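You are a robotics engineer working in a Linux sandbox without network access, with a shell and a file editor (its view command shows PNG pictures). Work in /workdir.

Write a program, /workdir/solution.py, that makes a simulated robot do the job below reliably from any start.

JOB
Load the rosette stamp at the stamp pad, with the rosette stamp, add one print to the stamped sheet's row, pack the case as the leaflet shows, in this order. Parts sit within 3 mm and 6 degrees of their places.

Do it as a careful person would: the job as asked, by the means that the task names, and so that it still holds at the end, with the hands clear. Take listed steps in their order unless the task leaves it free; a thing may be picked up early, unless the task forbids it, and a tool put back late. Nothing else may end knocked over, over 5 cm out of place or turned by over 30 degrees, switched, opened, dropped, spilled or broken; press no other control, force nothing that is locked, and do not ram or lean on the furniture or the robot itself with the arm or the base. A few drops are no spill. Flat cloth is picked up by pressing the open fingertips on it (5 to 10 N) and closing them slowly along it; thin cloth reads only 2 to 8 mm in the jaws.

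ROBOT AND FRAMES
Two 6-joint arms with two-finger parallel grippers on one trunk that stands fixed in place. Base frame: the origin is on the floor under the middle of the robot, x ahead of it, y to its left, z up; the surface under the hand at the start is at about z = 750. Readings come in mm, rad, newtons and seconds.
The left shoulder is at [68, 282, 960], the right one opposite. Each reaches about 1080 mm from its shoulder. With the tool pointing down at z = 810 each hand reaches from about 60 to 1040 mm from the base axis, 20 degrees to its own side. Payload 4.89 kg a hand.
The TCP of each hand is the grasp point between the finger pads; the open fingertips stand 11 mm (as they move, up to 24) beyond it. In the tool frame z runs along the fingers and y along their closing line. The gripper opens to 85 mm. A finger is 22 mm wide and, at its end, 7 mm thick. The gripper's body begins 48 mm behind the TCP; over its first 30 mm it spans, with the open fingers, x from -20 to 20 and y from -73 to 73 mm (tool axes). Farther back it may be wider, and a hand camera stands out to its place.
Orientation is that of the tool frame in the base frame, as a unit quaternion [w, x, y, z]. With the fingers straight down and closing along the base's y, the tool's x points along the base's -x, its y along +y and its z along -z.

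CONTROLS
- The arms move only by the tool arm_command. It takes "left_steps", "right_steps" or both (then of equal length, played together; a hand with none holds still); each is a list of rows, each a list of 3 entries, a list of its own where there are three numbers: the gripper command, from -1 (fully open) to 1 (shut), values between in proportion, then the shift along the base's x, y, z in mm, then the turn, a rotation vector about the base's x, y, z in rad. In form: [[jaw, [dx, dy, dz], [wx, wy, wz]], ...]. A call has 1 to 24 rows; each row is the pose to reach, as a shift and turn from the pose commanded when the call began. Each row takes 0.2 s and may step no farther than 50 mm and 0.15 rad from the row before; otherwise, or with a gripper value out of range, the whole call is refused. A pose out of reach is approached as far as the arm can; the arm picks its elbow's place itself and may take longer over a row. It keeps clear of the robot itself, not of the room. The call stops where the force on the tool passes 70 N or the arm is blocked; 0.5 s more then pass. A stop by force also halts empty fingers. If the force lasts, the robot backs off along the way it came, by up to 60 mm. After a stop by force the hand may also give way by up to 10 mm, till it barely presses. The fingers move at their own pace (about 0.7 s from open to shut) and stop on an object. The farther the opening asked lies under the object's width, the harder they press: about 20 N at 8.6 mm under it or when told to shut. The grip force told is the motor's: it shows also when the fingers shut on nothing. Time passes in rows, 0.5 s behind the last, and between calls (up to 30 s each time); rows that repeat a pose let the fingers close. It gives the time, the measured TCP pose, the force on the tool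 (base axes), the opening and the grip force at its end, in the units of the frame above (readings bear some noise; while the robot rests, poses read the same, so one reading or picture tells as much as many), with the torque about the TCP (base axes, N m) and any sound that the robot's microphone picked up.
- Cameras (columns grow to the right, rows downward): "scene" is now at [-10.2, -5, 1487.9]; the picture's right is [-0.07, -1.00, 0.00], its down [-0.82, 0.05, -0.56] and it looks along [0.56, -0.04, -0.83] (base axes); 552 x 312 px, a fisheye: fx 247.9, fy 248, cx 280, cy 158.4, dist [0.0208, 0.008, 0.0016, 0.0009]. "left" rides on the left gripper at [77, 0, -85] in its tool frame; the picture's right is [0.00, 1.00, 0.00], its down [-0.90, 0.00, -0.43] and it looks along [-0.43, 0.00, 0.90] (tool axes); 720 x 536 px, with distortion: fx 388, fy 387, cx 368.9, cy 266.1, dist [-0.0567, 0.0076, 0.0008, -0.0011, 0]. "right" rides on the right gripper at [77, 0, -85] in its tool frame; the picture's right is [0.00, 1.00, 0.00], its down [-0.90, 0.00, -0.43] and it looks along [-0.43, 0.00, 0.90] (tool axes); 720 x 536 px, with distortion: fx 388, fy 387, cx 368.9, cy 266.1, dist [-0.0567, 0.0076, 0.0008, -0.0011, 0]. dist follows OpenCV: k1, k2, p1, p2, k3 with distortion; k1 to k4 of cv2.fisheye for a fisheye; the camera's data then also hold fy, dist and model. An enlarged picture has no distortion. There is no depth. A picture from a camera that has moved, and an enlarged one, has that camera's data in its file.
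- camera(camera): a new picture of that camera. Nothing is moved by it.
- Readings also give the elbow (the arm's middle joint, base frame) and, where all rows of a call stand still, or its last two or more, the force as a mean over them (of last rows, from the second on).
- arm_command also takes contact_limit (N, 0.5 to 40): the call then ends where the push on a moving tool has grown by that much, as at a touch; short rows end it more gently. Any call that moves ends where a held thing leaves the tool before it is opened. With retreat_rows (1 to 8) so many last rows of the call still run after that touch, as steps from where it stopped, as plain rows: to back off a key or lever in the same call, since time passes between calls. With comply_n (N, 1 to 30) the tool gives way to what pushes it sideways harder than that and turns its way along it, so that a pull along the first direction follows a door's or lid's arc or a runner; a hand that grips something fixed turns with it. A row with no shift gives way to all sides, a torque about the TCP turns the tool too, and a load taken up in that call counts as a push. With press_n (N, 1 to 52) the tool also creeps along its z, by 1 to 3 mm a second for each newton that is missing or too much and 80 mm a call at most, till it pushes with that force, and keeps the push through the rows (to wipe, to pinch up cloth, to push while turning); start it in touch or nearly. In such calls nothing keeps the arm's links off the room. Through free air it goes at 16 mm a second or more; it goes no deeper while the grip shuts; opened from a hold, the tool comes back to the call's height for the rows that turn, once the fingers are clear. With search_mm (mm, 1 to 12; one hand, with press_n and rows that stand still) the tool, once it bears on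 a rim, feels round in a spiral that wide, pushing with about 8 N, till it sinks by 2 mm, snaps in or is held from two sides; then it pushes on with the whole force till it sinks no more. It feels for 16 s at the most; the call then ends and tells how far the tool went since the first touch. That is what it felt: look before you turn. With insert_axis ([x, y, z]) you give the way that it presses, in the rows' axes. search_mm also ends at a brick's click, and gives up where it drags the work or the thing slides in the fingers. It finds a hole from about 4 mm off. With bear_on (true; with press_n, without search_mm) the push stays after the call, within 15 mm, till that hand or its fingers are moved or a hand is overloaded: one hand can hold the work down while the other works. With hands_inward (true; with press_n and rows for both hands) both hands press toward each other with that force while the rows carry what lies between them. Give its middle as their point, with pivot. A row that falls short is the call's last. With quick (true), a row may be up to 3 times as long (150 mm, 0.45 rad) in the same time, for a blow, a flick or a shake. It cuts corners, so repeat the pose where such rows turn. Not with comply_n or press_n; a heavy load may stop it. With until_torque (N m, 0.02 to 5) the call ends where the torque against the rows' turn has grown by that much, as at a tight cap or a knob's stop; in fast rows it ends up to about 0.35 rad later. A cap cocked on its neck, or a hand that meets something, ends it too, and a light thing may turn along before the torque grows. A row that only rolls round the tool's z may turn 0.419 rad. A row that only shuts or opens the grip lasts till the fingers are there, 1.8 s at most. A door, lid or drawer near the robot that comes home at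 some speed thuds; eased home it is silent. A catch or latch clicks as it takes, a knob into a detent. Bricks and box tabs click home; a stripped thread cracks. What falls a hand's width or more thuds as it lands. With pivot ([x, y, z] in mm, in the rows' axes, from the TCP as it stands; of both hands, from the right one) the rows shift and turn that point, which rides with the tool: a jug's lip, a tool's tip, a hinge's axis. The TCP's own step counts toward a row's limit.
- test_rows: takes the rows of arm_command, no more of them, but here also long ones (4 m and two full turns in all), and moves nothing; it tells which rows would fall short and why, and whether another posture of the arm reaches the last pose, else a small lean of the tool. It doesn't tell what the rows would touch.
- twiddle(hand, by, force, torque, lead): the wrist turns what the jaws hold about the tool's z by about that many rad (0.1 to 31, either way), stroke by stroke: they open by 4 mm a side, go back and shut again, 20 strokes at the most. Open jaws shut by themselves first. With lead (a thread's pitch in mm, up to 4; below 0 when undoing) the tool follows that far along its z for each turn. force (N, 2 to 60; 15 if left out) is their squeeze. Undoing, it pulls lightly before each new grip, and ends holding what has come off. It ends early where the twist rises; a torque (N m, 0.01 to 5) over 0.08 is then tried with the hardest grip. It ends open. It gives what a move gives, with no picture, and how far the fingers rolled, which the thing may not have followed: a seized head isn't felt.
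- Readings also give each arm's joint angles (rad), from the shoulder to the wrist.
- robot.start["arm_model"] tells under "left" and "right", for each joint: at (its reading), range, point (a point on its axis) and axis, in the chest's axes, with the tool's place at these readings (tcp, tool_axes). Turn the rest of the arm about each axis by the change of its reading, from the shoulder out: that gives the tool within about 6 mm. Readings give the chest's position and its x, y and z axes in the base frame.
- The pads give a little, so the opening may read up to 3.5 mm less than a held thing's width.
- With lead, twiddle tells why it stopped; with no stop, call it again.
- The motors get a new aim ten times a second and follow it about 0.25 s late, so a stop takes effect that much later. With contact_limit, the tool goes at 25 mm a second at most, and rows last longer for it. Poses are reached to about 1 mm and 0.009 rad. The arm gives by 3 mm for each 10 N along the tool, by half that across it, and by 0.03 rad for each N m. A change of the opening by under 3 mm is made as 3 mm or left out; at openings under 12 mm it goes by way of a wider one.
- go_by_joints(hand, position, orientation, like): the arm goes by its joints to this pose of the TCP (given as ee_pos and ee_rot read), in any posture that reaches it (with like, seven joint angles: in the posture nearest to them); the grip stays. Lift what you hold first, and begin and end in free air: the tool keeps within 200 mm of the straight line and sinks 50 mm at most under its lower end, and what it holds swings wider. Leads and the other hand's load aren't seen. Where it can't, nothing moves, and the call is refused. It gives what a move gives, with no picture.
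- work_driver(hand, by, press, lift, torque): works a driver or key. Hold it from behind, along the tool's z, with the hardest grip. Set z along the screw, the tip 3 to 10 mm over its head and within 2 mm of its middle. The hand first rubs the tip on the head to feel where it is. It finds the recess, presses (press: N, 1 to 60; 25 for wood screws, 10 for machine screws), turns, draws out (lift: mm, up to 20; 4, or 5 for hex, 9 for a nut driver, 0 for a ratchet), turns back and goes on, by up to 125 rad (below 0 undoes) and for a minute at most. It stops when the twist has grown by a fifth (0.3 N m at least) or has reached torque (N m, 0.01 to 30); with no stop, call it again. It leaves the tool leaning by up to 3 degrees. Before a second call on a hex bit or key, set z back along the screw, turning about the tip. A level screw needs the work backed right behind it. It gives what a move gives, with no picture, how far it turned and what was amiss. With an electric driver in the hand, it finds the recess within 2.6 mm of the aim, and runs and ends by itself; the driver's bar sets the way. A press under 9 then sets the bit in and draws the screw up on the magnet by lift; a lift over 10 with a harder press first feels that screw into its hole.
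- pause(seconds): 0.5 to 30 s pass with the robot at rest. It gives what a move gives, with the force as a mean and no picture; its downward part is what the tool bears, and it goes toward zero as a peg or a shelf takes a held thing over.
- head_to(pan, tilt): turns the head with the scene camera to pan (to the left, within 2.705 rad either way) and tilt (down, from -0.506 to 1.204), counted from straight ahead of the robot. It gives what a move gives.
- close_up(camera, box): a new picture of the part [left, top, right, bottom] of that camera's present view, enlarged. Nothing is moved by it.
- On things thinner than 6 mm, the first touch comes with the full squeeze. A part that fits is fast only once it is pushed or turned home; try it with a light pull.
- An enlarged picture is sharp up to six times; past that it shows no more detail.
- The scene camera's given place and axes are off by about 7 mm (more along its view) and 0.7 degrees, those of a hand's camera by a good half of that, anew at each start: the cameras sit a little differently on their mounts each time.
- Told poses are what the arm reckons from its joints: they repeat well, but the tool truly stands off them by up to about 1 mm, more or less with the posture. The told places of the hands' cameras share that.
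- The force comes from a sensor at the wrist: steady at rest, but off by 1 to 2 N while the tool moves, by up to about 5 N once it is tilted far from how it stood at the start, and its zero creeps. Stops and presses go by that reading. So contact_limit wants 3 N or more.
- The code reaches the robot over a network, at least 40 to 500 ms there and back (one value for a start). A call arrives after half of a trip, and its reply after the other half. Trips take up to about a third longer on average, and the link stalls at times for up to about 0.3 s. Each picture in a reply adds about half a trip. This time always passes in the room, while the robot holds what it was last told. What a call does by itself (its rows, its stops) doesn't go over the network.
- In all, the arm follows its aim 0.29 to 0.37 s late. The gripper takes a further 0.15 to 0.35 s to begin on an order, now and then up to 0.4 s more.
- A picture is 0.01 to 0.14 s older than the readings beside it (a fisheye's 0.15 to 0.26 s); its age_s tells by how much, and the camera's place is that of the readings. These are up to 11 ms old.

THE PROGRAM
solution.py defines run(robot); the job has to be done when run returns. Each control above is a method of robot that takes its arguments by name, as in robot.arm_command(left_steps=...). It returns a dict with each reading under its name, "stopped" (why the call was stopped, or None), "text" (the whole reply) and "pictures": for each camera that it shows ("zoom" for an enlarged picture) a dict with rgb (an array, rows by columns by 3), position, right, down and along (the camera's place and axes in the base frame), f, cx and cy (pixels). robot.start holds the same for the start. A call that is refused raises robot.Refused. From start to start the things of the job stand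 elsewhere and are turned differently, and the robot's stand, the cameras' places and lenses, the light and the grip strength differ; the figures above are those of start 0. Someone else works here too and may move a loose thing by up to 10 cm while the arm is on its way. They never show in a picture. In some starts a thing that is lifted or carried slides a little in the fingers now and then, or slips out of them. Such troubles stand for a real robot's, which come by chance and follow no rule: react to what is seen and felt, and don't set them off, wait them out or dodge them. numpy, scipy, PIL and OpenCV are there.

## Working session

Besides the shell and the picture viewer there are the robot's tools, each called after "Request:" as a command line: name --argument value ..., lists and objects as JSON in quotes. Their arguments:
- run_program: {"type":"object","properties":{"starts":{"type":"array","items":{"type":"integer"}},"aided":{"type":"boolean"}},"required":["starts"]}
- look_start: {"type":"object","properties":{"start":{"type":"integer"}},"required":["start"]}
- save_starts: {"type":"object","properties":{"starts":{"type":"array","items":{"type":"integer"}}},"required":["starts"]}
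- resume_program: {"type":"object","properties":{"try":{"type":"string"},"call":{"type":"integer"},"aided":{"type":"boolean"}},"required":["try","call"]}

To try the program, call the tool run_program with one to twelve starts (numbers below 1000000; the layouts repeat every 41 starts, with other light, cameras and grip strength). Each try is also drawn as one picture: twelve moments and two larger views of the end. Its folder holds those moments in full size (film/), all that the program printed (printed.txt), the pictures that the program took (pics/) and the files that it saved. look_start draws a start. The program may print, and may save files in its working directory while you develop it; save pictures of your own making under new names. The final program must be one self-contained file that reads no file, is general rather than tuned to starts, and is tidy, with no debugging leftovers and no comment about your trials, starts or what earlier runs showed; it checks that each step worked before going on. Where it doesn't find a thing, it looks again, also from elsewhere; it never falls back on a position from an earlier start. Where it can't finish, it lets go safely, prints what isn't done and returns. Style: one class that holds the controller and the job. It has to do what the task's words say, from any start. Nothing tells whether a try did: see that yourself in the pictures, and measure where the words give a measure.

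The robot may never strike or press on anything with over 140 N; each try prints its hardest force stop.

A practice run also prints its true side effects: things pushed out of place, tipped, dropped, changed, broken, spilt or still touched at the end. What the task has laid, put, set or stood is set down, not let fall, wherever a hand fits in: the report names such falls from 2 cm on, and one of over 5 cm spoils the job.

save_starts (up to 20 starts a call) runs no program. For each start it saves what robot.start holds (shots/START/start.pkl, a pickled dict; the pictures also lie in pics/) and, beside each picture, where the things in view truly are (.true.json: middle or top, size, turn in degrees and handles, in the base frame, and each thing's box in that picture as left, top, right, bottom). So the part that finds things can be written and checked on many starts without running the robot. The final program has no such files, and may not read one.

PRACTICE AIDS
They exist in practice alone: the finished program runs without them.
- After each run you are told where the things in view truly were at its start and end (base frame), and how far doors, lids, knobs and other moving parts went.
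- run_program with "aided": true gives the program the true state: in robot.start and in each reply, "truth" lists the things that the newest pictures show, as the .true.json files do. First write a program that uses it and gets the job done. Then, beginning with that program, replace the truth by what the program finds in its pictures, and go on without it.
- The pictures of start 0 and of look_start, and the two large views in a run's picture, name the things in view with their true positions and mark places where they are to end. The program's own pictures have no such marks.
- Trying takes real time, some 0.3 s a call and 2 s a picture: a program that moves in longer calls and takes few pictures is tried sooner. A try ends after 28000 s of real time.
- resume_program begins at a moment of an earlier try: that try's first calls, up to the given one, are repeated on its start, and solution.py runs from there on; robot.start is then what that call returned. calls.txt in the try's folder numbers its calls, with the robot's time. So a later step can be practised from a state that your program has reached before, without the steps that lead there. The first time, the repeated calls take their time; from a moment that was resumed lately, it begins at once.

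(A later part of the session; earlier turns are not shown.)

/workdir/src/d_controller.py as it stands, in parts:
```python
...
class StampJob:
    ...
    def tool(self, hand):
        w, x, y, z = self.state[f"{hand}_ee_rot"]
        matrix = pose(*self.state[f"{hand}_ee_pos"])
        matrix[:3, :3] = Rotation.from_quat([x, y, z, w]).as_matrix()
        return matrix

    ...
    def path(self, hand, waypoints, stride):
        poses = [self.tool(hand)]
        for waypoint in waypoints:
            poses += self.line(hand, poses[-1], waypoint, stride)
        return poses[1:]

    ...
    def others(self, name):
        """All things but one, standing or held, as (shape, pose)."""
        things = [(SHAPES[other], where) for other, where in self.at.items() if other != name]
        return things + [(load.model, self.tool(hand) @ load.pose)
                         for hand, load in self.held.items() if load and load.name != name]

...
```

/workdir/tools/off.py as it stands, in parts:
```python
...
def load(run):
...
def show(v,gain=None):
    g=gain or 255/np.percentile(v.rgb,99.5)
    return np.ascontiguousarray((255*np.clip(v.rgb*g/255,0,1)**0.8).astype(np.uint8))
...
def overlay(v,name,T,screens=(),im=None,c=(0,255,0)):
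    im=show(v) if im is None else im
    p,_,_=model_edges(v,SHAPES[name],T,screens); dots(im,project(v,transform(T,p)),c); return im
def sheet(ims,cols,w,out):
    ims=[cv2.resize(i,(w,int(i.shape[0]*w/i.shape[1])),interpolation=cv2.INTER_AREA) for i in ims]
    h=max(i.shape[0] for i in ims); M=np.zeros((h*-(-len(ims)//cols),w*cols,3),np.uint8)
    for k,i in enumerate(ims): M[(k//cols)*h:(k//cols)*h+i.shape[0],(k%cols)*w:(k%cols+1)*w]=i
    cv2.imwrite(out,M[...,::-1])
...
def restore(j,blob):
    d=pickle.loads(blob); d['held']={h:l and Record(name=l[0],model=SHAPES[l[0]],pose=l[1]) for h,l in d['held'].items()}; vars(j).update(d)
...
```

```bash
cd /workdir; head -70 runs/013_start0/trace.txt
```

```text
#9 t20 calib right [-4.46  0.17 -1.37] [-3.3  -3.44  2.6   3.22] [560.7 -235.0 749.9 | -85.2 t0.0]
#13 t28 exam hood True [706.5 -248.3 750.4 | -82.6 t0.0] 0.99 true [706.0, -248.0] 750.0 -82.0 t0
#22 t52 calib left [-1.59  0.2  -0.53] [-3.57 -5.89 -0.54  2.9 ] [560.9 -234.8 750.4 | -85.4 t0.0]
#26 t60 exam sheet True [772.7 10.0 750.5 | 89.3 t0.0] 1.00 
#28 t62  still sheet True ([772.3 11.0 750.4 | -90.7 t0.0] 1.00) 
#29 t62 prints ([-88.7 132.8 0.0 | 179.0 t0.0] [-39.5 133.3 -0.0 | 50.0 t0.0] [-64.7 133.7 -0.0 | 25.0 t0.0])
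#35 t74 exam lid True [816.6 233.3 752.1 | -59.3 t0.0] 0.80 true [817.0, 233.0] 752.0 -59.0 t0
#37 t78 spot [537.6 43.8 750.0 | 0.0 t0.0]
#39 t82 exam lid True [817.1 233.1 752.7 | -59.3 t0.0] 0.82 true [817.0, 233.0] 752.0 -59.0 t0
#39 t82 grip left lid (array([ 0., -0.,  0.]), array([52.,  0., 25.]))
#41 t87  still lid True ([817.6 233.7 752.9 | -59.3 t0.0] 0.99) true [817.0, 233.0] 752.0 -59.0 t0
#46 t99  hold lid [ 0.28  0.72 -0.  ] [ 0.03 -0.12 -0.18] 0.97 63.2
#48 t105  feel True [-0.23  0.14  0.88] [ 0.  -0.5  0.8]
#52 t111 spot [541.6 155.8 750.0 | 0.0 t0.0]
#54 t114 exam pad True [818.0 233.8 751.1 | -59.3 t0.0] 0.63 true [818.0, 233.0] 750.0 -59.0 t0
#54 t114 grip left pad (array([ 0., -0.,  0.]), array([-0.,  0., 23.]))
#56 t120  still pad True ([818.3 234.1 751.2 | -59.4 t0.0] 0.84) true [818.0, 233.0] 750.0 -59.0 t0
#61 t131  hold pad [ 0.16  0.39 -0.04] [-0.06  0.18  0.04] 0.94 60.5
#63 t137  feel True [-0.18 -0.15  1.2 ] [0.3 0.2 1.2]
#67 t144 exam rosette True [869.6 141.1 750.3 | 71.0 t0.0] 0.97 true [869.0, 141.0] 750.0 -109.0 t0
#67 t144 grip left rosette (array([-135.,  -14.,    0.]), array([ 4.,  4., 37.]))
#69 t148  still rosette True ([869.8 141.1 750.2 | 71.0 t0.0] 0.94) true [869.0, 141.0] 750.0 -109.0 t0
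#74 t160  still pad True ([541.1 155.9 750.6 | -16.4 t0.0] 0.71) true [542.0, 155.0] 750.0 -16.0 t0
#75 t160  hold rosette [ 0.07  0.43 -0.26] [-0.05  0.18  0.03] 1.00 12.9
#81 t171 pressed pad [0.2, 5.6, 7.6, 10.0, 9.8, -0.2]
#83 t175  still sheet True ([772.5 11.1 750.5 | -90.7 t0.0] 1.00) 
#84 t175  hold rosette [ 0.   -0.08 -0.25] [-0.01  0.23  0.02] 1.00 12.9
#91 t188 pressed sheet [0.8, 3.5, 7.4, 8.4, 10.1, 9.9, 0.5]
#94 t197 exam pad True [541.7 155.1 750.3 | -16.0 t0.0] 0.66 true [541.0, 155.0] 750.0 -16.0 t0
#94 t197 grip right pad (array([ 0., -0.,  0.]), array([-0.,  0., 23.]))
#96 t202  still pad True ([540.6 155.5 750.6 | -16.0 t0.0] 0.94) true [541.0, 155.0] 750.0 -16.0 t0
#101 t214  still case True ([560.5 -234.7 750.0 | -85.1 t0.0] 1.00) true [561.0, -235.0] 750.0 -85.0 t0
#102 t214  hold pad [ 0.07 -0.25  0.17] [-0.12  0.11 -0.16] 0.85 60.5
#104 t221  feel True [-0.08 -0.23  1.07] [-0.4 -0.5  0.1]
#108 t229 exam pad True [555.1 -167.9 756.2 | -84.9 t0.0] 0.68 true [555.0, -168.0] 756.0 -85.0 t0
#108 t229 PLACED pad True [0.91 0.29 0.6 ] 0.28 0.03
#110 t234 exam lid True [537.7 43.4 750.5 | -16.3 t0.0] 0.94 true [537.0, 43.0] 750.0 -16.0 t0
#110 t234 grip right lid (array([ 0., -0.,  0.]), array([52.,  0., 25.]))
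#112 t239  still lid True ([537.4 43.6 750.7 | -16.4 t0.0] 1.00) true [537.0, 43.0] 750.0 -16.0 t0
#117 t251  still pad False ([555.1 -167.9 755.6 | -84.9 t0.0] 0.00) true [555.0, -168.0] 756.0 -85.0 t0
#119 t256 exam pad False guess [555.1 -167.9 756.2 | -84.9 t0.0] 0.00 true [555.0, -168.0] 756.0 -85.0 t0
#123 t264 exam pad False guess [501.1 21.1 750.0 | 30.0 t0.0] 0.00 true [555.0, -168.0] 756.0 -85.0 t0
#125 t268 exam pad False guess [417.1 -359.9 750.0 | -80.0 t0.0] 0.00 true [555.0, -168.0] 756.0 -85.0 t0
#129 t277 exam pad False guess [699.1 -302.9 750.0 | 100.0 t0.0] 0.00 true [555.0, -168.0] 756.0 -85.0 t0
#131 t279 exam pad False guess [705.1 -341.9 750.0 | 95.0 t0.0] 0.00 true [555.0, -168.0] 756.0 -85.0 t0
#135 t288 exam pad False guess [558.1 -172.9 750.0 | -85.0 t0.0] 0.00 true [555.0, -168.0] 756.0 -85.0 t0
#137 t290 exam pad False guess [561.1 -208.9 750.0 | -85.0 t0.0] 0.00 true [555.0, -168.0] 756.0 -85.0 t0
#141 t297 exam pad False guess [552.1 -156.9 750.0 | -85.0 t0.0] 0.00 true [555.0, -168.0] 756.0 -85.0 t0
#143 t301 exam pad False guess [720.1 -348.9 750.0 | -175.0 t0.0] 0.00 true [555.0, -168.0] 756.0 -85.0 t0
#147 t310 exam pad False guess [564.1 -161.9 750.0 | -85.0 t0.0] 0.00 true [555.0, -168.0] 756.0 -85.0 t0
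#149 t314 exam pad False guess [492.1 -368.9 750.0 | 120.0 t0.0] 0.00 true [555.0, -168.0] 756.0 -85.0 t0
#153 t322 exam pad False guess [562.1 -146.9 750.0 | -175.0 t0.0] 0.00 true [555.0, -168.0] 756.0 -85.0 t0
#155 t326 exam pad False guess [739.1 -338.9 750.0 | -85.0 t0.0] 0.00 true [555.0, -168.0] 756.0 -85.0 t0
#159 t335 exam pad False guess [555.1 254.1 750.0 | 95.0 t0.0] 0.00 true [555.0, -168.0] 756.0 -85.0 t0
#161 t340 exam pad False guess [498.1 -57.9 750.0 | 180.0 t0.0] 0.00 true [555.0, -168.0] 756.0 -85.0 t0
#165 t350 exam pad False guess [477.1 -346.9 750.0 | 15.0 t0.0] 0.00 true [555.0, -168.0] 756.0 -85.0 t0
#167 t354 exam pad False guess [489.1 -628.9 750.0 | -155.0 t0.0] 0.00 true [555.0, -168.0] 756.0 -85.0 t0
>> the pad is nowhere to be seen; trying again
#169 t358  still pad False ([555.1 -167.9 755.6 | -84.9 t0.0] 0.00) true [555.0, -168.0] 756.0 -85.0 t0
#171 t364 exam pad False guess [555.1 -167.9 756.2 | -84.9 t0.0] 0.00 true [555.0, -168.0] 756.0 -85.0 t0
#175 t371 exam pad False guess [501.1 15.1 750.0 | 50.0 t0.0] 0.00 true [555.0, -168.0] 756.0 -85.0 t0
#177 t375 exam pad False guess [729.1 -158.9 750.0 | -80.0 t0.0] 0.00 true [555.0, -168.0] 756.0 -85.0 t0
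#181 t383 exam pad False guess [699.1 -302.9 750.0 | 95.0 t0.0] 0.00 true [555.0, -168.0] 756.0 -85.0 t0
#183 t385 exam pad False guess [705.1 -341.9 750.0 | 95.0 t0.0] 0.00 true [555.0, -168.0] 756.0 -85.0 t0
#187 t393 exam pad False guess [558.1 -172.9 750.0 | -85.0 t0.0] 0.00 true [555.0, -168.0] 756.0 -85.0 t0
#189 t396 exam pad False guess [561.1 -208.9 750.0 | -85.0 t0.0] 0.00 true [555.0, -168.0] 756.0 -85.0 t0
#193 t403 exam pad False guess [552.1 -156.9 750.0 | -85.0 t0.0] 0.00 true [555.0, -168.0] 756.0 -85.0 t0
#195 t407 exam pad False guess [720.1 -348.9 750.0 | -175.0 t0.0] 0.00 true [555.0, -168.0] 756.0 -85.0 t0
#199 t416 exam pad False guess [564.1 -161.9 750.0 | -85.0 t0.0] 0.00 true [555.0, -168.0] 756.0 -85.0 t0
#201 t419 exam pad False guess [492.1 -368.9 750.0 | 120.0 t0.0] 0.00 true [555.0, -168.0] 756.0 -85.0 t0
```

```bash
cd /workdir && cat > tools/vw.py <<'EOF'
# vw.py run cols width call[:name[,name]] ...  -> /tmp/m.png (overlay of the believed poses after the picture)
import sys; sys.path.insert(0,'/workdir/tools')
from off import *
j,log,V,X=load(sys.argv[1]); ims=[]
for a in sys.argv[4:]:
    k,*n=a.split(':'); k=int(k); v=V[k](); im=show(v)
    if k+1 in X: restore(j,X[k+1])
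    for m in (n[0].split(',') if n else []):
        l=j.held[v.hand]; T=v.tool@l.pose if l and l.name==m else j.at.get(m)
        if T is not None: overlay(v,m,T,j.others(m),im)
    cv2.putText(im,str(k),(5,25),0,0.9,(255,255,0),2); ims.append(im)
sheet(ims,int(sys.argv[2]),int(sys.argv[3]),'/tmp/m.png')
EOF
python3 tools/vw.py 013_start0 3 520 29 83:sheet,rosette 84:rosette 101:case,pad 108:pad,case 117:case,lid; sed -n 1,12p runs/013_start0/calls.txt | cut -c1-150; sed -n 135,150p runs/013_start0/calls.txt | cut -c1-100
```

```text
1 3.2 s arm_command
2 5.8 s arm_command
3 6.0 s camera
4 11.3 s arm_command
5 11.5 s camera
6 15.4 s arm_command
7 15.6 s camera
8 19.5 s arm_command
9 19.7 s camera
10 24.0 s arm_command
11 24.2 s camera
12 28.1 s arm_command
135 287.9 s close_up
136 290.0 s arm_command
137 290.2 s close_up
138 293.2 s arm_command
139 293.4 s camera
140 297.4 s arm_command
141 297.6 s close_up
142 301.2 s arm_command
143 301.4 s close_up
144 305.8 s arm_command
145 306.0 s camera
146 310.2 s arm_command
147 310.4 s close_up
148 313.5 s arm_command
149 313.7 s close_up
150 317.5 s arm_command
```

View /tmp/m.png

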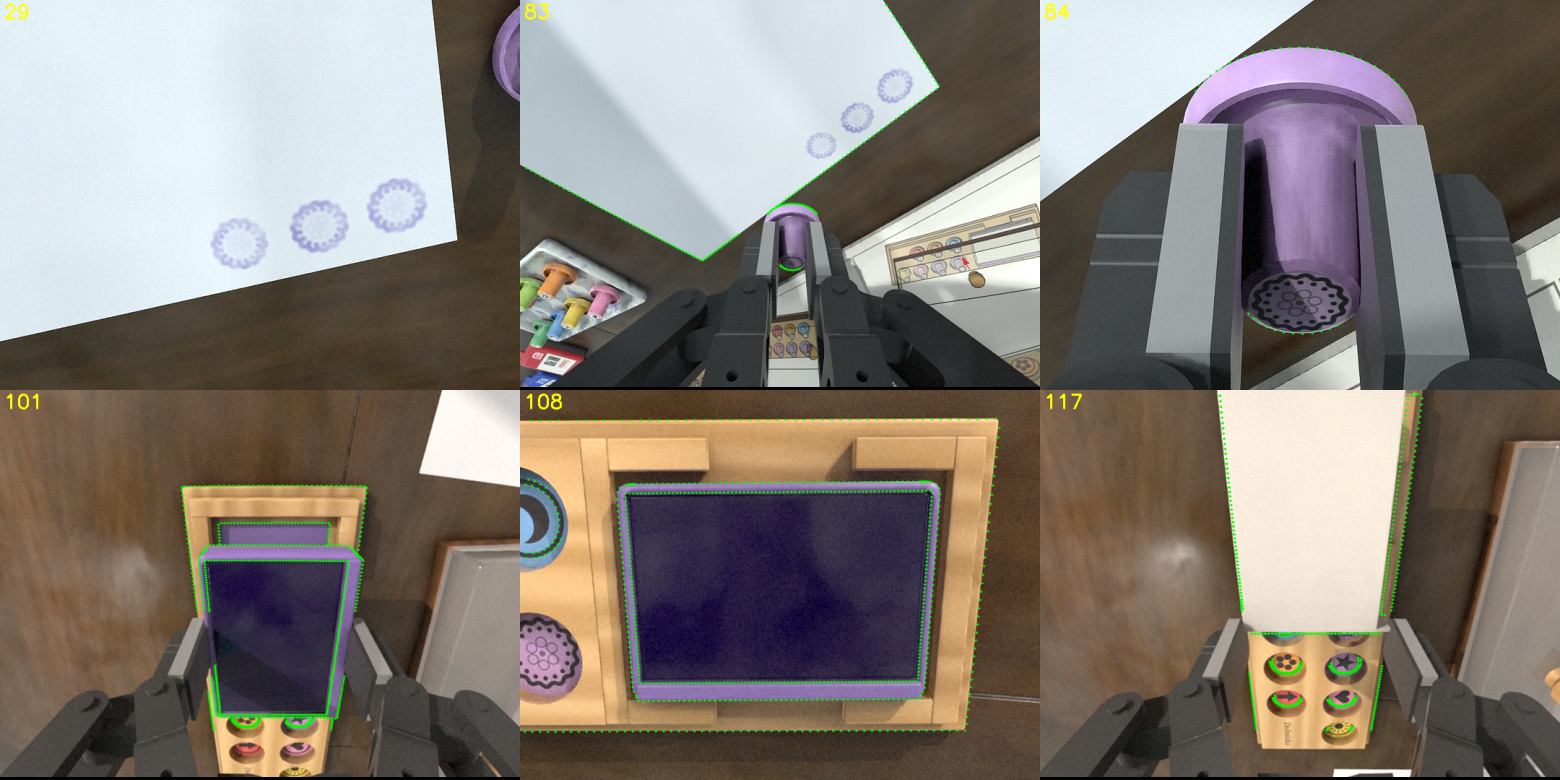

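```bash
cd /workdir && ls && wc -l src/*.py tools/*.py
```

```text
__pycache__
pics
runs
shots
solution.py
src
start0
tools
tools/dev.py [run call [patchdict]] builds traced dev program (env G,S = abort limits; resume from an arm_command call). trace in runs/*/trace.txt
  147 src/a_geometry.py
  185 src/b_models.py
  217 src/c_pictures.py
  210 src/d_controller.py
  153 src/e_finding.py
  148 src/f_handling.py
  170 src/g_job.py
   20 tools/all.py
   77 tools/ba.py
   19 tools/cam.py
   11 tools/cams.py
   26 tools/col.py
    8 tools/dev.py
    8 tools/ed.py
    8 tools/grid.py
   15 tools/mont.py
   73 tools/off.py
   72 tools/rec.py
   13 tools/tab.py
   12 tools/vw.py
   29 tools/x1.py
   29 tools/x2.py
   24 tools/x3.py
   27 tools/x4.py
   41 tools/xlib.py
 1742 total
```

```bash
cd /workdir && cat src/a_geometry.py src/b_models.py
```

```text
"""Ink the rosette stamp, add a print to the sheet's row and pack the stamp case.

Lengths are in mm and angles in rad. A pose is a 4 x 4 matrix. The frame of a thing lies under
its middle, with x along its length and z up. Things are found by their colours in the hand
cameras' pictures and then measured by fitting their shapes to the edges seen there.
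"""
from contextlib import suppress
from functools import lru_cache
from itertools import chain, product
from types import SimpleNamespace as Record

import cv2
import numpy as np
from scipy.ndimage import gaussian_filter1d
from scipy.spatial import ConvexHull
from scipy.spatial.transform import Rotation


# ---------------------------------------------------------------- poses and shapes

def pose(x=0.0, y=0.0, z=0.0, yaw=0.0, pitch=0.0, roll=0.0):
    matrix = np.eye(4)
    matrix[:3, :3] = Rotation.from_euler("ZYX", [yaw, pitch, roll]).as_matrix()
    matrix[:3, 3] = x, y, z
    return matrix


def offset(vector):
    """The pose of a shift and a rotation vector, given as six numbers."""
    matrix = pose(*vector[:3])
    matrix[:3, :3] = Rotation.from_rotvec(vector[3:]).as_matrix()
    return matrix


def inverse(matrix):
    return np.linalg.inv(matrix)


def transform(matrix, points):
    return np.asarray(points, float) @ matrix[:3, :3].T + matrix[:3, 3]


def raised(matrix, height):
    return pose(z=height) @ matrix


def heading(matrix):
    return np.arctan2(matrix[1, 0], matrix[0, 0])


def tilt(matrix):
    return np.arccos(np.clip(matrix[2, 2], -1, 1))


def wrap(angle, period=2 * np.pi):
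    return (angle + period / 2) % period - period / 2


def apart(first, second):
    """The level distance of two poses."""
    return np.linalg.norm(first[:2, 3] - second[:2, 3])


def levelled(matrix, z):
    return pose(*matrix[:2, 3], z, heading(matrix))


def turns(count):
    return np.arange(count) * 2 * np.pi / count


def polar(radii):
    """Points at even angles round the origin, the first on the y axis."""
    angle = turns(len(radii))
    return np.c_[-np.sin(angle), np.cos(angle)] * np.array(radii)[:, None]


def circle(radius, x=0.0, y=0.0, count=40):
    return polar([radius] * count) + [x, y]


def rectangle(length, width, x=0.0, y=0.0):
    return np.array([[-1, -1], [1, -1], [1, 1], [-1, 1]]) * [length / 2, width / 2] + [x, y]


def level(outline, z):
    return np.c_[outline, np.full(len(outline), float(z))]


def solid(*points):
    """A convex part: its corners, its triangles and its bounding planes."""
    hull = ConvexHull(np.vstack(points))
    return Record(corners=hull.points[hull.vertices], triangles=hull.points[hull.simplices],
                  planes=np.unique(hull.equations.round(3), axis=0))


def prism(outline, bottom, top):
    return solid(level(outline, bottom), level(outline, top))


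def turned(*profile):
    """A convex part turned about z from (radius, height) pairs."""
    return solid(*(level(circle(radius), z) for radius, z in profile))


def pierces(part, eye, points, margin, end=1.0):
    """Whether the sight lines from eye to the points (or on to `end` times as far) meet the part."""
    normals = part.planes[:, :3]
    room = margin - part.planes[:, 3] - normals @ eye
    rate = (points - eye) @ normals.T
    share = room / np.where(np.abs(rate) < 1e-9, 1e-9, rate)
    enter = np.where(rate < 0, share, 0).max(axis=1)
    leave = np.where(rate >= 0, share, end).min(axis=1)
    return enter < np.minimum(leave, end)


def surface(parts, spacing):
    """The corners of some parts, and points spread over their faces."""
    points = []
    for triangle in np.vstack([part.triangles for part in parts]):
        steps = int(np.linalg.norm(np.ptp(triangle, axis=0)) / spacing) + 1
        shares = [(a, b, steps - a - b) for a in range(steps + 1) for b in range(steps + 1 - a)]
        points.extend(np.array(shares) / steps @ triangle)
    kept = np.unique(np.round(np.array(points) / spacing), axis=0, return_index=True)[1]
    return np.vstack([np.array(points)[kept]] + [part.corners for part in parts])


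def clearance(points, obstacles):
    """How far the points keep from the obstacles, given as (shape, pose); 20 if farther."""
    least = 20.0
    for model, where in obstacles:
        local = transform(inverse(where), points)
        near = local[np.all((local > model.corners.min(axis=0) - least) & (local < model.corners.max(axis=0) + least), axis=1)]
        for part in model.parts if len(near) else ():
            least = min(least, (near @ part.planes[:, :3].T + part.planes[:, 3]).max(axis=1).min())
    return least


def along(loop, spacing):
    """Points spread evenly round a closed line, and the line's direction at each."""
    sides = np.roll(loop, -1, axis=0) - loop
    lengths = np.linalg.norm(sides, axis=1)
    ends = np.cumsum(lengths)
    runs = np.arange(spacing / 2, ends[-1], spacing)
    side = np.searchsorted(ends, runs)
    directions = sides[side] / lengths[side, None]
    return loop[side] + directions * (runs - ends[side] + lengths[side])[:, None], directions


# ---------------------------------------------------------------- the robot

DESK = 750.0
SIDE = {"left": 1, "right": -1}
SHOULDER = np.array([60.0, 420.0, 960.0])
WRIST_BEHIND, WRIST_ASIDE, WRIST_LINK = 242.0, 133.0, 100.0
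EASY_STRETCH, FULL_STRETCH, WRIST_ROLL = 785.0, 810.0, 2.85
CAMERA_PLACE, SIGHT = np.array([[77.0, 0.0, -85.0], [-0.26, 0.0, 0.966]])
JAWS = 85.0
DOWNWARD = pose(pitch=np.pi)
TRAVEL_HEIGHT = DESK + 125
RESTS = {"left": (380.0, 450.0, 1050.0), "right": (330.0, -660.0, 1050.0)}
GIVE = np.array([0.15, 0.15, 0.3])


def hand_pose(x, y, z, yaw=0.0, lean=0.0):
    """Fingers down, the camera behind them as seen along yaw, the fingertips leaning ahead."""
    return pose(x, y, z, yaw, -lean) @ DOWNWARD


def fingertip(opening):
    """How far the fingertips stand beyond the TCP."""
    return np.sqrt(57.5 ** 2 - (opening / 2 - 5.5) ** 2) - 33


def gripper(opening):
    """The fingers, their linkage and the body, in the tool's frame."""
    tip, half = fingertip(opening), opening / 2
    parts = [prism(rectangle(44, 100), -85, -48)]
    for side in (-1, 1):
        parts.append(prism(rectangle(22, 7.5, y=side * (half + 3.75)), tip - 38, tip))
        parts.append(solid(level(rectangle(15, 9, y=side * (half + 8)), tip - 1),
                           level(rectangle(15, 20, y=side * (half + 12)), tip - 40)))
        parts.append(solid(level(rectangle(30, 26, y=side * (half + 13)), tip - 38),
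                           level(rectangle(40, 30 + half / 2, y=side * (28 + 0.45 * half)), -60)))
    return parts


@lru_cache
def hand_points(opening):
    """Points on the gripper and its camera, in the tool's frame."""
    body, *fingers = gripper(opening)
    return np.vstack([surface(fingers, 4), surface([body, prism(rectangle(70, 80, x=65), -115, -78)], 10)])


def posture(hand, tool):
    """The arm's bearing, its stretch from shoulder to wrist and the wrist's roll at a tool pose."""
    wrist = tool[:3, 3] - WRIST_BEHIND * tool[:3, 2] - SHOULDER * [1, SIDE[hand], 1]
    aside = np.arcsin(min(1.0, WRIST_ASIDE / np.linalg.norm(wrist[:2])))
    bearing = np.arctan2(wrist[1], wrist[0]) + SIDE[hand] * aside
    link = np.cross(tool[:3, 2], [-np.sin(bearing), np.cos(bearing), 0])
    link /= np.linalg.norm(link)
    span = wrist - WRIST_LINK * link
    stretch = np.hypot(span[:2] @ [np.cos(bearing), np.sin(bearing)], span[2])
    return bearing, stretch, np.arctan2(-link @ tool[:3, 1], -link @ tool[:3, 0])


# ---------------------------------------------------------------- the things

FLOOR, DECK, BAY, WELL = 5.6, 13.0, -68.0, 14.2
WELLS = {name: (5.6 + 33.0 * (k % 4), 20.0 if k < 4 else -20.0)
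         for k, name in enumerate(["rosette", "star", "heart", "sun", "moon", "flower", "arrow"])}
STAMP_HEIGHT, LABEL, PRINT = 27.0, 4.7, 9.0
FELT, TRAY_FLOOR, HOOD_ROOF = 11.5, 4.0, 34.3

DESK_COLOUR, WOOD, PURPLE, WHITE = (51, 40, 29), (140, 111, 72), (85, 68, 125), (172, 175, 168)
COLOURS = {"rosette": (124, 97, 136), "star": (124, 97, 136), "heart": (135, 81, 101), "sun": (135, 113, 46),
           "moon": (65, 98, 134), "flower": (135, 81, 42), "arrow": (130, 50, 51),
           "leaf": (90, 118, 53), "tick": (62, 110, 73), "drop": (64, 111, 122)}
BRIGHTER, DARKER, ANY = np.full(3, 0.58), np.full(3, -0.58), np.zeros(3)
BLUER, WARMER, GREYER = np.array([[-0.3, -0.35, 0.9], [0.8, 0.5, 0.0], [0.3, 0.5, 0.8]])


def mark(outline, z, step, window=None):
    """A printed edge: the colour step into it, and the opening in the deck through which it shows."""
    return Record(loop=level(outline, z), step=step, window=window)


def shape(bodies, spacing, sketch=(), marks=(), parts=None, **handling):
    """A thing: the bodies that give its outline (convex parts, and the colour step into them), the spacing
    of its edge points, its sketch from above, its solid parts and, if it is handled, its grips and width."""
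    parts = parts or [part for body, _ in bodies for part in body]
    corners = np.vstack([part.corners for part in parts])
    return Record(bodies=bodies, spacing=spacing, sketch=sketch, marks=marks, parts=parts, corners=corners,
                  skin=surface(parts, 10) if handling else None, height=corners[:, 2].max(),
                  radius=np.linalg.norm(corners[:, :2], axis=1).max(), **handling)


def pinch(width, x, z, yaw, lean=0.0):
    """The tool's pose in a thing's frame with the fingertips at x and their lowest corner at z."""
    return hand_pose(x, 0, z + 11 * abs(np.sin(lean)), yaw, lean) @ pose(z=-fingertip(width))


def case_shape():
    parts = [prism(rectangle(256, 92), 0, FLOOR), prism(rectangle(144, 82, 51), FLOOR, DECK),
             prism(rectangle(8, 82, -119), FLOOR, DECK)]
    parts += [prism(rectangle(27, 8.5, x, y), FLOOR, DECK) for x, y in rectangle(67, 73.5, BAY)]
    bay = rectangle(84, 58, BAY)
    marks = [mark(bay, FLOOR + 0.2, BLUER, rectangle(92, 63, BAY))]
    sketch = [(rectangle(256, 92), WOOD), (bay, PURPLE)]
    for name, (x, y) in WELLS.items():
        sketch.append((circle(WELL, x, y), np.multiply(COLOURS[name], 0.7)))
        if name != "rosette":
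            marks += [mark(circle(radius, x, y), FLOOR + 0.2, step, circle(WELL - 1.5, x, y))
                      for radius, step in ((10.97, DARKER), (9.57, BRIGHTER))]
    outline = [parts[0], prism(rectangle(171, 82, 37.5), FLOOR, DECK), prism(rectangle(35, 82, -105.5), FLOOR, DECK)]
    return shape([(outline, WARMER)], 2.5, sketch, marks, parts)


def pad_shape():
    rims = [level(np.vstack([circle(radius, x, y, 16) for x, y in rectangle(80, 54)]), z)
            for radius, z in ((2.4, 0.4), (3, 1), (3, 12.3), (2.4, 12.9))]
    parts = [solid(*rims), prism(rectangle(83.4, 4.8, y=27.6), 10, 14.2)]
    felt = rectangle(81.5, 52.9, y=-1.3)
    grips = [pinch(60, 0, 3.5, yaw, lean) for yaw in turns(2) for lean in (0, 0.25, -0.25, 0.5, -0.5)]
    return shape([(parts, BLUER)], 1.5, [(rectangle(86, 60), PURPLE), (felt, (35, 32, 60))],
                 [mark(felt, 12.6, DARKER)], width=60, grips=grips)


def lid_shape():
    """The lid has no back wall; it is gripped at an end, where its skirt stands out past the pad."""
    parts = [prism(rectangle(91.1, 57, y=-3.05), 11.5, 12.6), prism(rectangle(91.1, 1.5, y=-30.8), 8.8, 12.6)]
    skirt = np.array([[31.5, 0], [31.5, 12.6], [-31.5, 12.6], [-31.5, 8.8], [-23.2, 0]])
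    for x in (-44.8, 44.8):
        parts.append(solid(*(np.c_[np.full(len(skirt), x + half), skirt] for half in (-0.75, 0.75))))
    grips = [pose(yaw=end) @ pinch(63, 40.5 + 11 * np.cos(lean), 7, yaw, lean * np.cos(yaw))
             for end in turns(2) for yaw in turns(2) for lean in (0, 0.25, 0.45)]
    return shape([(parts, BRIGHTER)], 1.5, [(rectangle(91, 57, y=-3), WHITE)], width=63, grips=grips)


def hood_shape():
    shell = [prism(rectangle(252.5, 89.1), 8, HOOD_ROOF)]
    knob = [turned((7.9, HOOD_ROOF), (7.9, 43)), turned((7.9, 41.7), (11, 43.7), (11, 53.6), (8.8, 56))]
    sketch = [(rectangle(254, 90), (71, 68, 67)), (circle(11), WOOD)]
    grips = [pinch(22, 0, 38, np.pi / 2 + yaw, lean) for yaw in turns(2) for lean in (0, 0.2, -0.2)]
    parts = [prism(rectangle(254, 90), 0, HOOD_ROOF)] + knob
    return shape([(shell, GREYER), (knob, WARMER)], 2.0, sketch, parts=parts, width=22, grips=grips)


def stamp_shape(name):
    parts = [turned((13, 3.3), (13.5, 3.8), (13.5, 8), (13.1, 8.4)), turned((6.8, 8), (6.7, 25.5), (5.7, STAMP_HEIGHT))]
    marks = [mark(circle(LABEL), STAMP_HEIGHT, DARKER), mark(circle(0.872 * LABEL), STAMP_HEIGHT, BRIGHTER)]
    grips = [pinch(13.3, 0, 11, yaw, lean) for yaw in turns(24) for lean in (0, 0.25, -0.25, 0.5, -0.5)]
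    return shape([(parts, ANY)], 1.0, marks=marks if name != "rosette" else (), width=13.3, grips=grips)


def sheet_shape():
    return shape([([prism(rectangle(210, 297), 0, 0.1)], BRIGHTER)], 3.0, [(rectangle(210, 297), WHITE)])


SHAPES = {"case": case_shape(), "pad": pad_shape(), "lid": lid_shape(), "hood": hood_shape(),
          "sheet": sheet_shape(), **{name: stamp_shape(name) for name in COLOURS}}
LEAFLET = shape([([prism(rectangle(420, 100, y=255), 0, 280)], ANY)], 3.0)
TABLE = shape([([prism(rectangle(3000, 3000), DESK - 30, DESK)], ANY)], 3.0)

# The parts of the desk in which a search for each thing begins.
ZONES = {"case": (550, -240), "hood": (700, -240), "sheet": (750, 10), "lid": (820, 280), "pad": (820, 280),
         **{name: (780, 190) if name in ("rosette", "star") else (830, -240) for name in COLOURS}}

# The leaflet's order: each part's place in the case, and how often its look repeats in a turn.
LID_ON_PAD = pose(0, -1.4, 2)
PLACES = {"pad": pose(BAY, 0, FLOOR), "lid": pose(BAY, 0, FLOOR) @ LID_ON_PAD,
          **{name: pose(x, y, FLOOR) for name, (x, y) in WELLS.items()}, "hood": pose(z=FLOOR)}
FOLDS = {**dict.fromkeys(PLACES, 1), "rosette": 2, "star": 5, "sun": 12, "flower": 5, "hood": 2}


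def emblem(name):
    """A stamp's emblem as layers of (outlines, inked), in units of its radius."""
    def discs(radius, ring, count):
        return [circle(radius, x, y) for x, y in polar([ring] * count)]

    if name == "rosette":
        wave = 0.935 + 0.045 * np.cos(14 * turns(168))
        return [([polar(wave + 0.06)], 1), ([polar(wave - 0.06)], 0), (discs(0.063, 0.72, 16), 1),
                (discs(0.165, 0.325, 6) + [circle(0.08)], 0.6), (discs(0.135, 0.325, 6), 0)]
    t = turns(60)
    heart = 0.038 * np.c_[16 * np.sin(t) ** 3, 2.5 + np.cos(np.outer(t, [1, 2, 3, 4])) @ [13, -5, -2, -1]]
    ray = level(rectangle(0.09, 0.27, y=0.615), 0)
    arrow = np.array([[0, 0.68], [-0.5, 0], [-0.19, 0], [-0.19, -0.68], [0.19, -0.68], [0.19, 0], [0.5, 0]])
    figures = {"star": [([polar([0.75, 0.31] * 5)], 1)], "heart": [([heart], 1)], "arrow": [([arrow], 1)],
               "sun": [([circle(0.32)] + [transform(pose(yaw=yaw), ray)[:, :2] for yaw in turns(12)], 1)],
               "moon": [([circle(0.62)], 1), ([circle(0.52, 0.3, 0.15)], 0)], "flower": [(discs(0.23, 0.43, 5), 1)]}
    return [([circle(1)], 1), ([circle(0.872)], 0)] + figures[name]
```

```bash
cd /workdir && cat src/c_pictures.py
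```

```text
# ---------------------------------------------------------------- pictures

def corrected(view, optics):
    """A view whose camera is shifted, turned and given another focal length by seven numbers."""
    return Record(**{**vars(view), "camera": view.told @ offset(optics[:6]), "focal": view.told_focal * (1 + optics[6])})


def project(view, points):
    """The pixels at which points of the base frame show."""
    local = transform(inverse(view.camera), points)
    x, y = (local[..., k] / np.maximum(local[..., 2], 5.0) for k in (0, 1))
    k1, k2, p1, p2, k3 = view.distortion
    r2 = x * x + y * y
    radial = 1 + r2 * (k1 + r2 * (k2 + r2 * k3))
    bent = np.stack([x * radial + 2 * p1 * x * y + p2 * (r2 + 2 * x * x),
                     y * radial + 2 * p2 * x * y + p1 * (r2 + 2 * y * y)], axis=-1)
    return bent * view.focal + view.centre


def sample(image, pixels):
    pixels = np.clip(pixels, -100, 10000).astype(np.float32)
    return cv2.remap(image, pixels[..., 0], pixels[..., 1], cv2.INTER_LINEAR)


def tones(rgb):
    """Log brightness and two log colour ratios, of which shadows change little but the first."""
    red, green, blue = np.moveaxis(np.log(np.asarray(rgb, np.float32) + 3), -1, 0)
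    return np.stack([(red + green + blue) / 3, red - green, blue - green], axis=-1)


def rectify(view, plane, half, grain):
    """The picture laid on a square of a plane's x and y, and where it shows that plane."""
    steps = np.arange(-round(half / grain), round(half / grain) + 1) * grain
    x, y = np.meshgrid(steps, steps)
    pixels = project(view, transform(plane, np.dstack([x, y, 0 * x])))
    shrink = grain * view.focal[0] / np.linalg.norm(view.camera[:3, 3] - plane[:3, 3])
    image = cv2.GaussianBlur(view.rgb, (0, 0), max(0.3, 0.4 * shrink))
    return sample(image, pixels), sample(view.clear, pixels) > 0.99


def peaks(score, count, spacing):
    """The highest separate peaks of a square map, as (score, cells from its middle, index)."""
    score, middle, found = score.copy(), (len(score) - 1) / 2, []
    for _ in range(count):
        row, column = np.unravel_index(np.argmax(score), score.shape)
        found.append((score[row, column], np.array([column - middle, row - middle]), (row, column)))
        cv2.circle(score, (int(column), int(row)), int(spacing), -1.0, -1)
    return found


def match(image, pattern, mask, angles):
    """For each place of a square pattern in the image, its best correlation when turned by the angles, and that angle."""
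    middle = (len(pattern) - 1) // 2
    best, best_angle = -1.0, 0.0
    for angle in angles:
        turn = cv2.getRotationMatrix2D((middle, middle), -np.degrees(angle), 1.0)
        template, counted = (cv2.warpAffine(layer, turn, mask.shape, borderMode=cv2.BORDER_REPLICATE)
                             for layer in (pattern, mask))
        score = cv2.matchTemplate(image, template, cv2.TM_CCOEFF_NORMED, mask=(counted > 0.5).astype(np.uint8))
        score[~(np.abs(score) <= 1)] = 0
        best, best_angle = np.maximum(best, score), np.where(score > best, angle, best_angle)
    return best, best_angle


def painted(layers, half, grain, ground):
    """A square picture of layers of (outlines, colour) on a plain ground."""
    middle = round(half / grain)
    side = 2 * middle + 1
    fine = np.full((4 * side, 4 * side, np.size(ground)), ground, np.float32)
    for outlines, colour in layers:
        for outline in outlines:
            corners = np.round(((outline / grain + middle) * 4 + 1.5) * 16).astype(np.int32)
            cv2.fillPoly(fine, [corners], np.ravel(colour).astype(float).tolist(), cv2.LINE_8, 4)
    return cv2.resize(fine, (side, side), interpolation=cv2.INTER_AREA)


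def read_emblem(view, plane, radius, name):
    """How well an emblem of this radius matches the picture at a plane's origin, and its exact pose."""
    grain = radius / 40
    darkness = -rectify(view, plane, 1.25 * radius, grain)[0][..., 1]
    pattern = cv2.GaussianBlur(painted(emblem(name), 1.05, 1 / 40, 0), (0, 0), 1.0)
    disc = painted([([circle(1.05)], 1)], 1.05, 1 / 40, 0)
    score, angle = match(darkness, pattern, disc, turns(360)[:360 // FOLDS[name]])
    best, cells, index = peaks(score, 1, 1)[0]
    return best, plane @ pose(*(cells * grain), 0, angle[index])


def likeness(image, colour):
    """For each pixel, how near its hue is to a colour's, from 0 to 1."""
    return np.exp(-np.sum((tones(image) - tones(colour))[..., 1:] ** 2, axis=-1) / 0.06)


def sketch_places(view, model, middle, radius):
    """Poses near the middle at which the picture resembles a thing's sketch, the best first."""
    grain, balance = 3.0, np.float32([1, 2, 2])
    image, shown = rectify(view, pose(*middle[:2], DESK + 0.6 * model.height), radius + model.radius + 3 * grain, grain)
    if not shown.any():
        return []
    image = tones(image) * balance
    image[~shown] = np.median(image[shown], axis=0)
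    layers = [([outline], colour) for outline, colour in model.sketch]
    pattern = tones(painted(layers, model.radius + 3 * grain, grain, DESK_COLOUR)) * balance
    mask = cv2.dilate(painted([([model.sketch[0][0]], 1)], model.radius + 3 * grain, grain, 0), np.ones((7, 7)))
    score, angle = match(image, pattern, mask, turns(72))
    return [pose(*(middle[:2] + cells * grain), DESK, angle[index])
            for value, cells, index in peaks(score, 2, 12) if value > 0.2]


def colour_places(view, colour, middle, radius, height=14):
    """Poses near the middle at which the picture has a stamp-sized patch of a colour, the best first."""
    grain = 1.5
    image, shown = rectify(view, pose(*middle[:2], DESK + height), radius, grain)
    inner, outer = (painted([([circle(size)], 1)], 30, grain, 0) for size in (12, 28))
    outer -= painted([([circle(20)], 1)], 30, grain, 0)
    score = cv2.filter2D(likeness(image, colour) * shown, -1, inner / inner.sum() - 1.5 * outer / outer.sum())
    return [pose(*(middle[:2] + cells * grain), DESK) for value, cells, _ in peaks(score, 6, 14) if value > 0.15]


def silhouette_pose(view, model, colour, poses):
    """Of the poses, each shifted level as suits it, the one whose silhouette best covers a colour."""
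    shrink = 1.5 * np.linalg.norm(view.camera[:3, 3] - poses[0][:3, 3]) / view.focal[0]
    image = cv2.resize(likeness(view.rgb, colour), None, fx=shrink, fy=shrink, interpolation=cv2.INTER_AREA)
    best, best_pose = 0.0, poses[0]
    for where in poses:
        middle = transform(where, [0, 0, model.height / 2])
        centre, template = project(view, middle), np.zeros((81, 81), np.float32)
        for part in model.parts:
            pixels = (project(view, transform(where, part.corners)) - centre) * shrink + 40
            cv2.fillConvexPoly(template, cv2.convexHull(np.round(pixels).astype(np.int32)), 1.0)
        cover = cv2.filter2D(image, -1, template, borderType=cv2.BORDER_CONSTANT)
        score = (2 * cover - 0.6 * np.percentile(image, 99) * template.sum()) / 1000
        row, column = np.unravel_index(np.argmax(score), score.shape)
        if score[row, column] > best:
            ray = view.camera[:3, :3] @ np.r_[(np.array([column, row]) / shrink - view.centre) / view.focal, 1]
            seen = view.camera[:3, 3] + ray * (middle[2] - view.camera[2, 3]) / ray[2]
            best, best_pose = score[row, column], pose(*(seen - middle)) @ where
    return best_pose


def model_edges(view, model, where, screens):
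    """The points of a thing's outline and marks that should show, their directions and colour steps."""
    eye = transform(inverse(where), view.camera[:3, 3])
    groups = []
    for parts, step in model.bodies:
        for part in parts:
            pixels = project(view, transform(where, part.corners)).astype(np.float32)
            points, directions = along(part.corners[cv2.convexHull(pixels, False, True, False)[:, 0]], model.spacing)
            outward = np.cross(points - eye, directions)
            beside = points + 0.4 * outward / np.linalg.norm(outward, axis=1, keepdims=True)
            shown = ~np.any([pierces(other, eye, beside, 0.0, end=9.0) for other in parts], axis=0)
            groups.append((points[shown], directions[shown], np.tile(step, (shown.sum(), 1))))
    for printed in model.marks:
        points, directions = along(printed.loop, 0.7 * model.spacing)
        shown = np.ones(len(points), bool)
        if printed.window is not None:
            at_deck = points + (eye - points) * (DECK - points[:, 2:]) / (eye[2] - points[:, 2:])
            window = printed.window.astype(np.float32)
            shown = np.array([cv2.pointPolygonTest(window, tuple(point[:2]), False) > 0 for point in at_deck])
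        groups.append((points[shown], directions[shown], np.tile(printed.step, (shown.sum(), 1))))
    points, directions, steps = (np.vstack(column) for column in zip(*groups))
    shown = sample(view.clear, project(view, transform(where, points))[None])[0] > 0.99
    for screen, place in screens:
        local = inverse(place) @ where
        for part in screen.parts:
            shown &= ~pierces(part, transform(local, eye), transform(local, points), 0.3)
    return points[shown], directions[shown], steps[shown]


def seen_edges(view, model, where, screens, reach):
    """For each model edge point, the likeliest edge of the picture within reach of it."""
    points, directions, steps = model_edges(view, model, where, screens)
    if len(points) < 12:
        return None
    pixels = project(view, transform(where, points))
    tangents = project(view, transform(where, points + 0.1 * directions)) - pixels
    tangents /= np.linalg.norm(tangents, axis=1, keepdims=True)
    inward = np.c_[tangents[:, 1], -tangents[:, 0]]
    scale = view.focal[0] / np.linalg.norm(view.camera[:3, 3] - where[:3, 3])
    span = max(reach * scale, 2.0)
    places = np.linspace(-1.5, 1.5, 49) * span
    blur = max(0.7, span / 8)
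    image = cv2.GaussianBlur(view.rgb, (0, 0), 0.7 * blur)
    across = pixels[:, None] + places[:, None] * inward[:, None]
    profile = sum(sample(image, across + k * 2 * blur * tangents[:, None]) for k in (-1, 0, 1)) / 3
    cell = places[1] - places[0]
    slope = gaussian_filter1d(profile, 0.7 * blur / cell, axis=1, order=1) * blur / cell
    strength = np.where(steps.any(axis=1)[:, None], np.einsum("nsk,nk->ns", slope, steps),
                        np.linalg.norm(slope, axis=2))
    before, here, after = strength[:, :-2], strength[:, 1:-1], strength[:, 2:]
    merit = np.where((here >= before) & (here > after), here, 0) * np.exp(-(places[1:-1] / span) ** 2)
    best = np.arange(len(points)), merit.argmax(axis=1)
    shift = 0.5 * (before - after)[best] / np.minimum((before - 2 * here + after)[best], -1e-6)
    found = pixels + (places[1:-1][best[1]] + cell * np.clip(shift, -1, 1))[:, None] * inward
    contrast = merit[best] / (profile.mean(axis=(1, 2)) + 15)
    return Record(view=view, points=points, found=found, inward=inward, scale=scale,
                  weight=np.clip(contrast / 0.03 - 0.3, 0, 1))


def misfit(edges, view, where):
    """How far, in mm, the edges seen lie from those of the thing at a pose."""
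    return np.sum((project(view, transform(where, edges.points)) - edges.found) * edges.inward, axis=1) / edges.scale


def solve(errors, weight, start, spread, tolerance):
    """Robust least squares over parameters that are expected within their spread of zero."""
    values = np.array(start, float)
    free = np.flatnonzero(spread)
    for _ in range(5):
        error = errors(values)
        slopes = np.array([errors(values + 0.01 * spread * (np.arange(len(values)) == k)) - error
                           for k in free]).T / 0.01
        trust = weight / (1 + (error / tolerance) ** 2) ** 2 / (3 * tolerance) ** 2
        normal = slopes.T @ (slopes * trust[:, None]) + np.eye(len(free))
        values[free] -= spread[free] * np.linalg.solve(normal, slopes.T @ (trust * error) + values[free] / spread[free])
    return values
```

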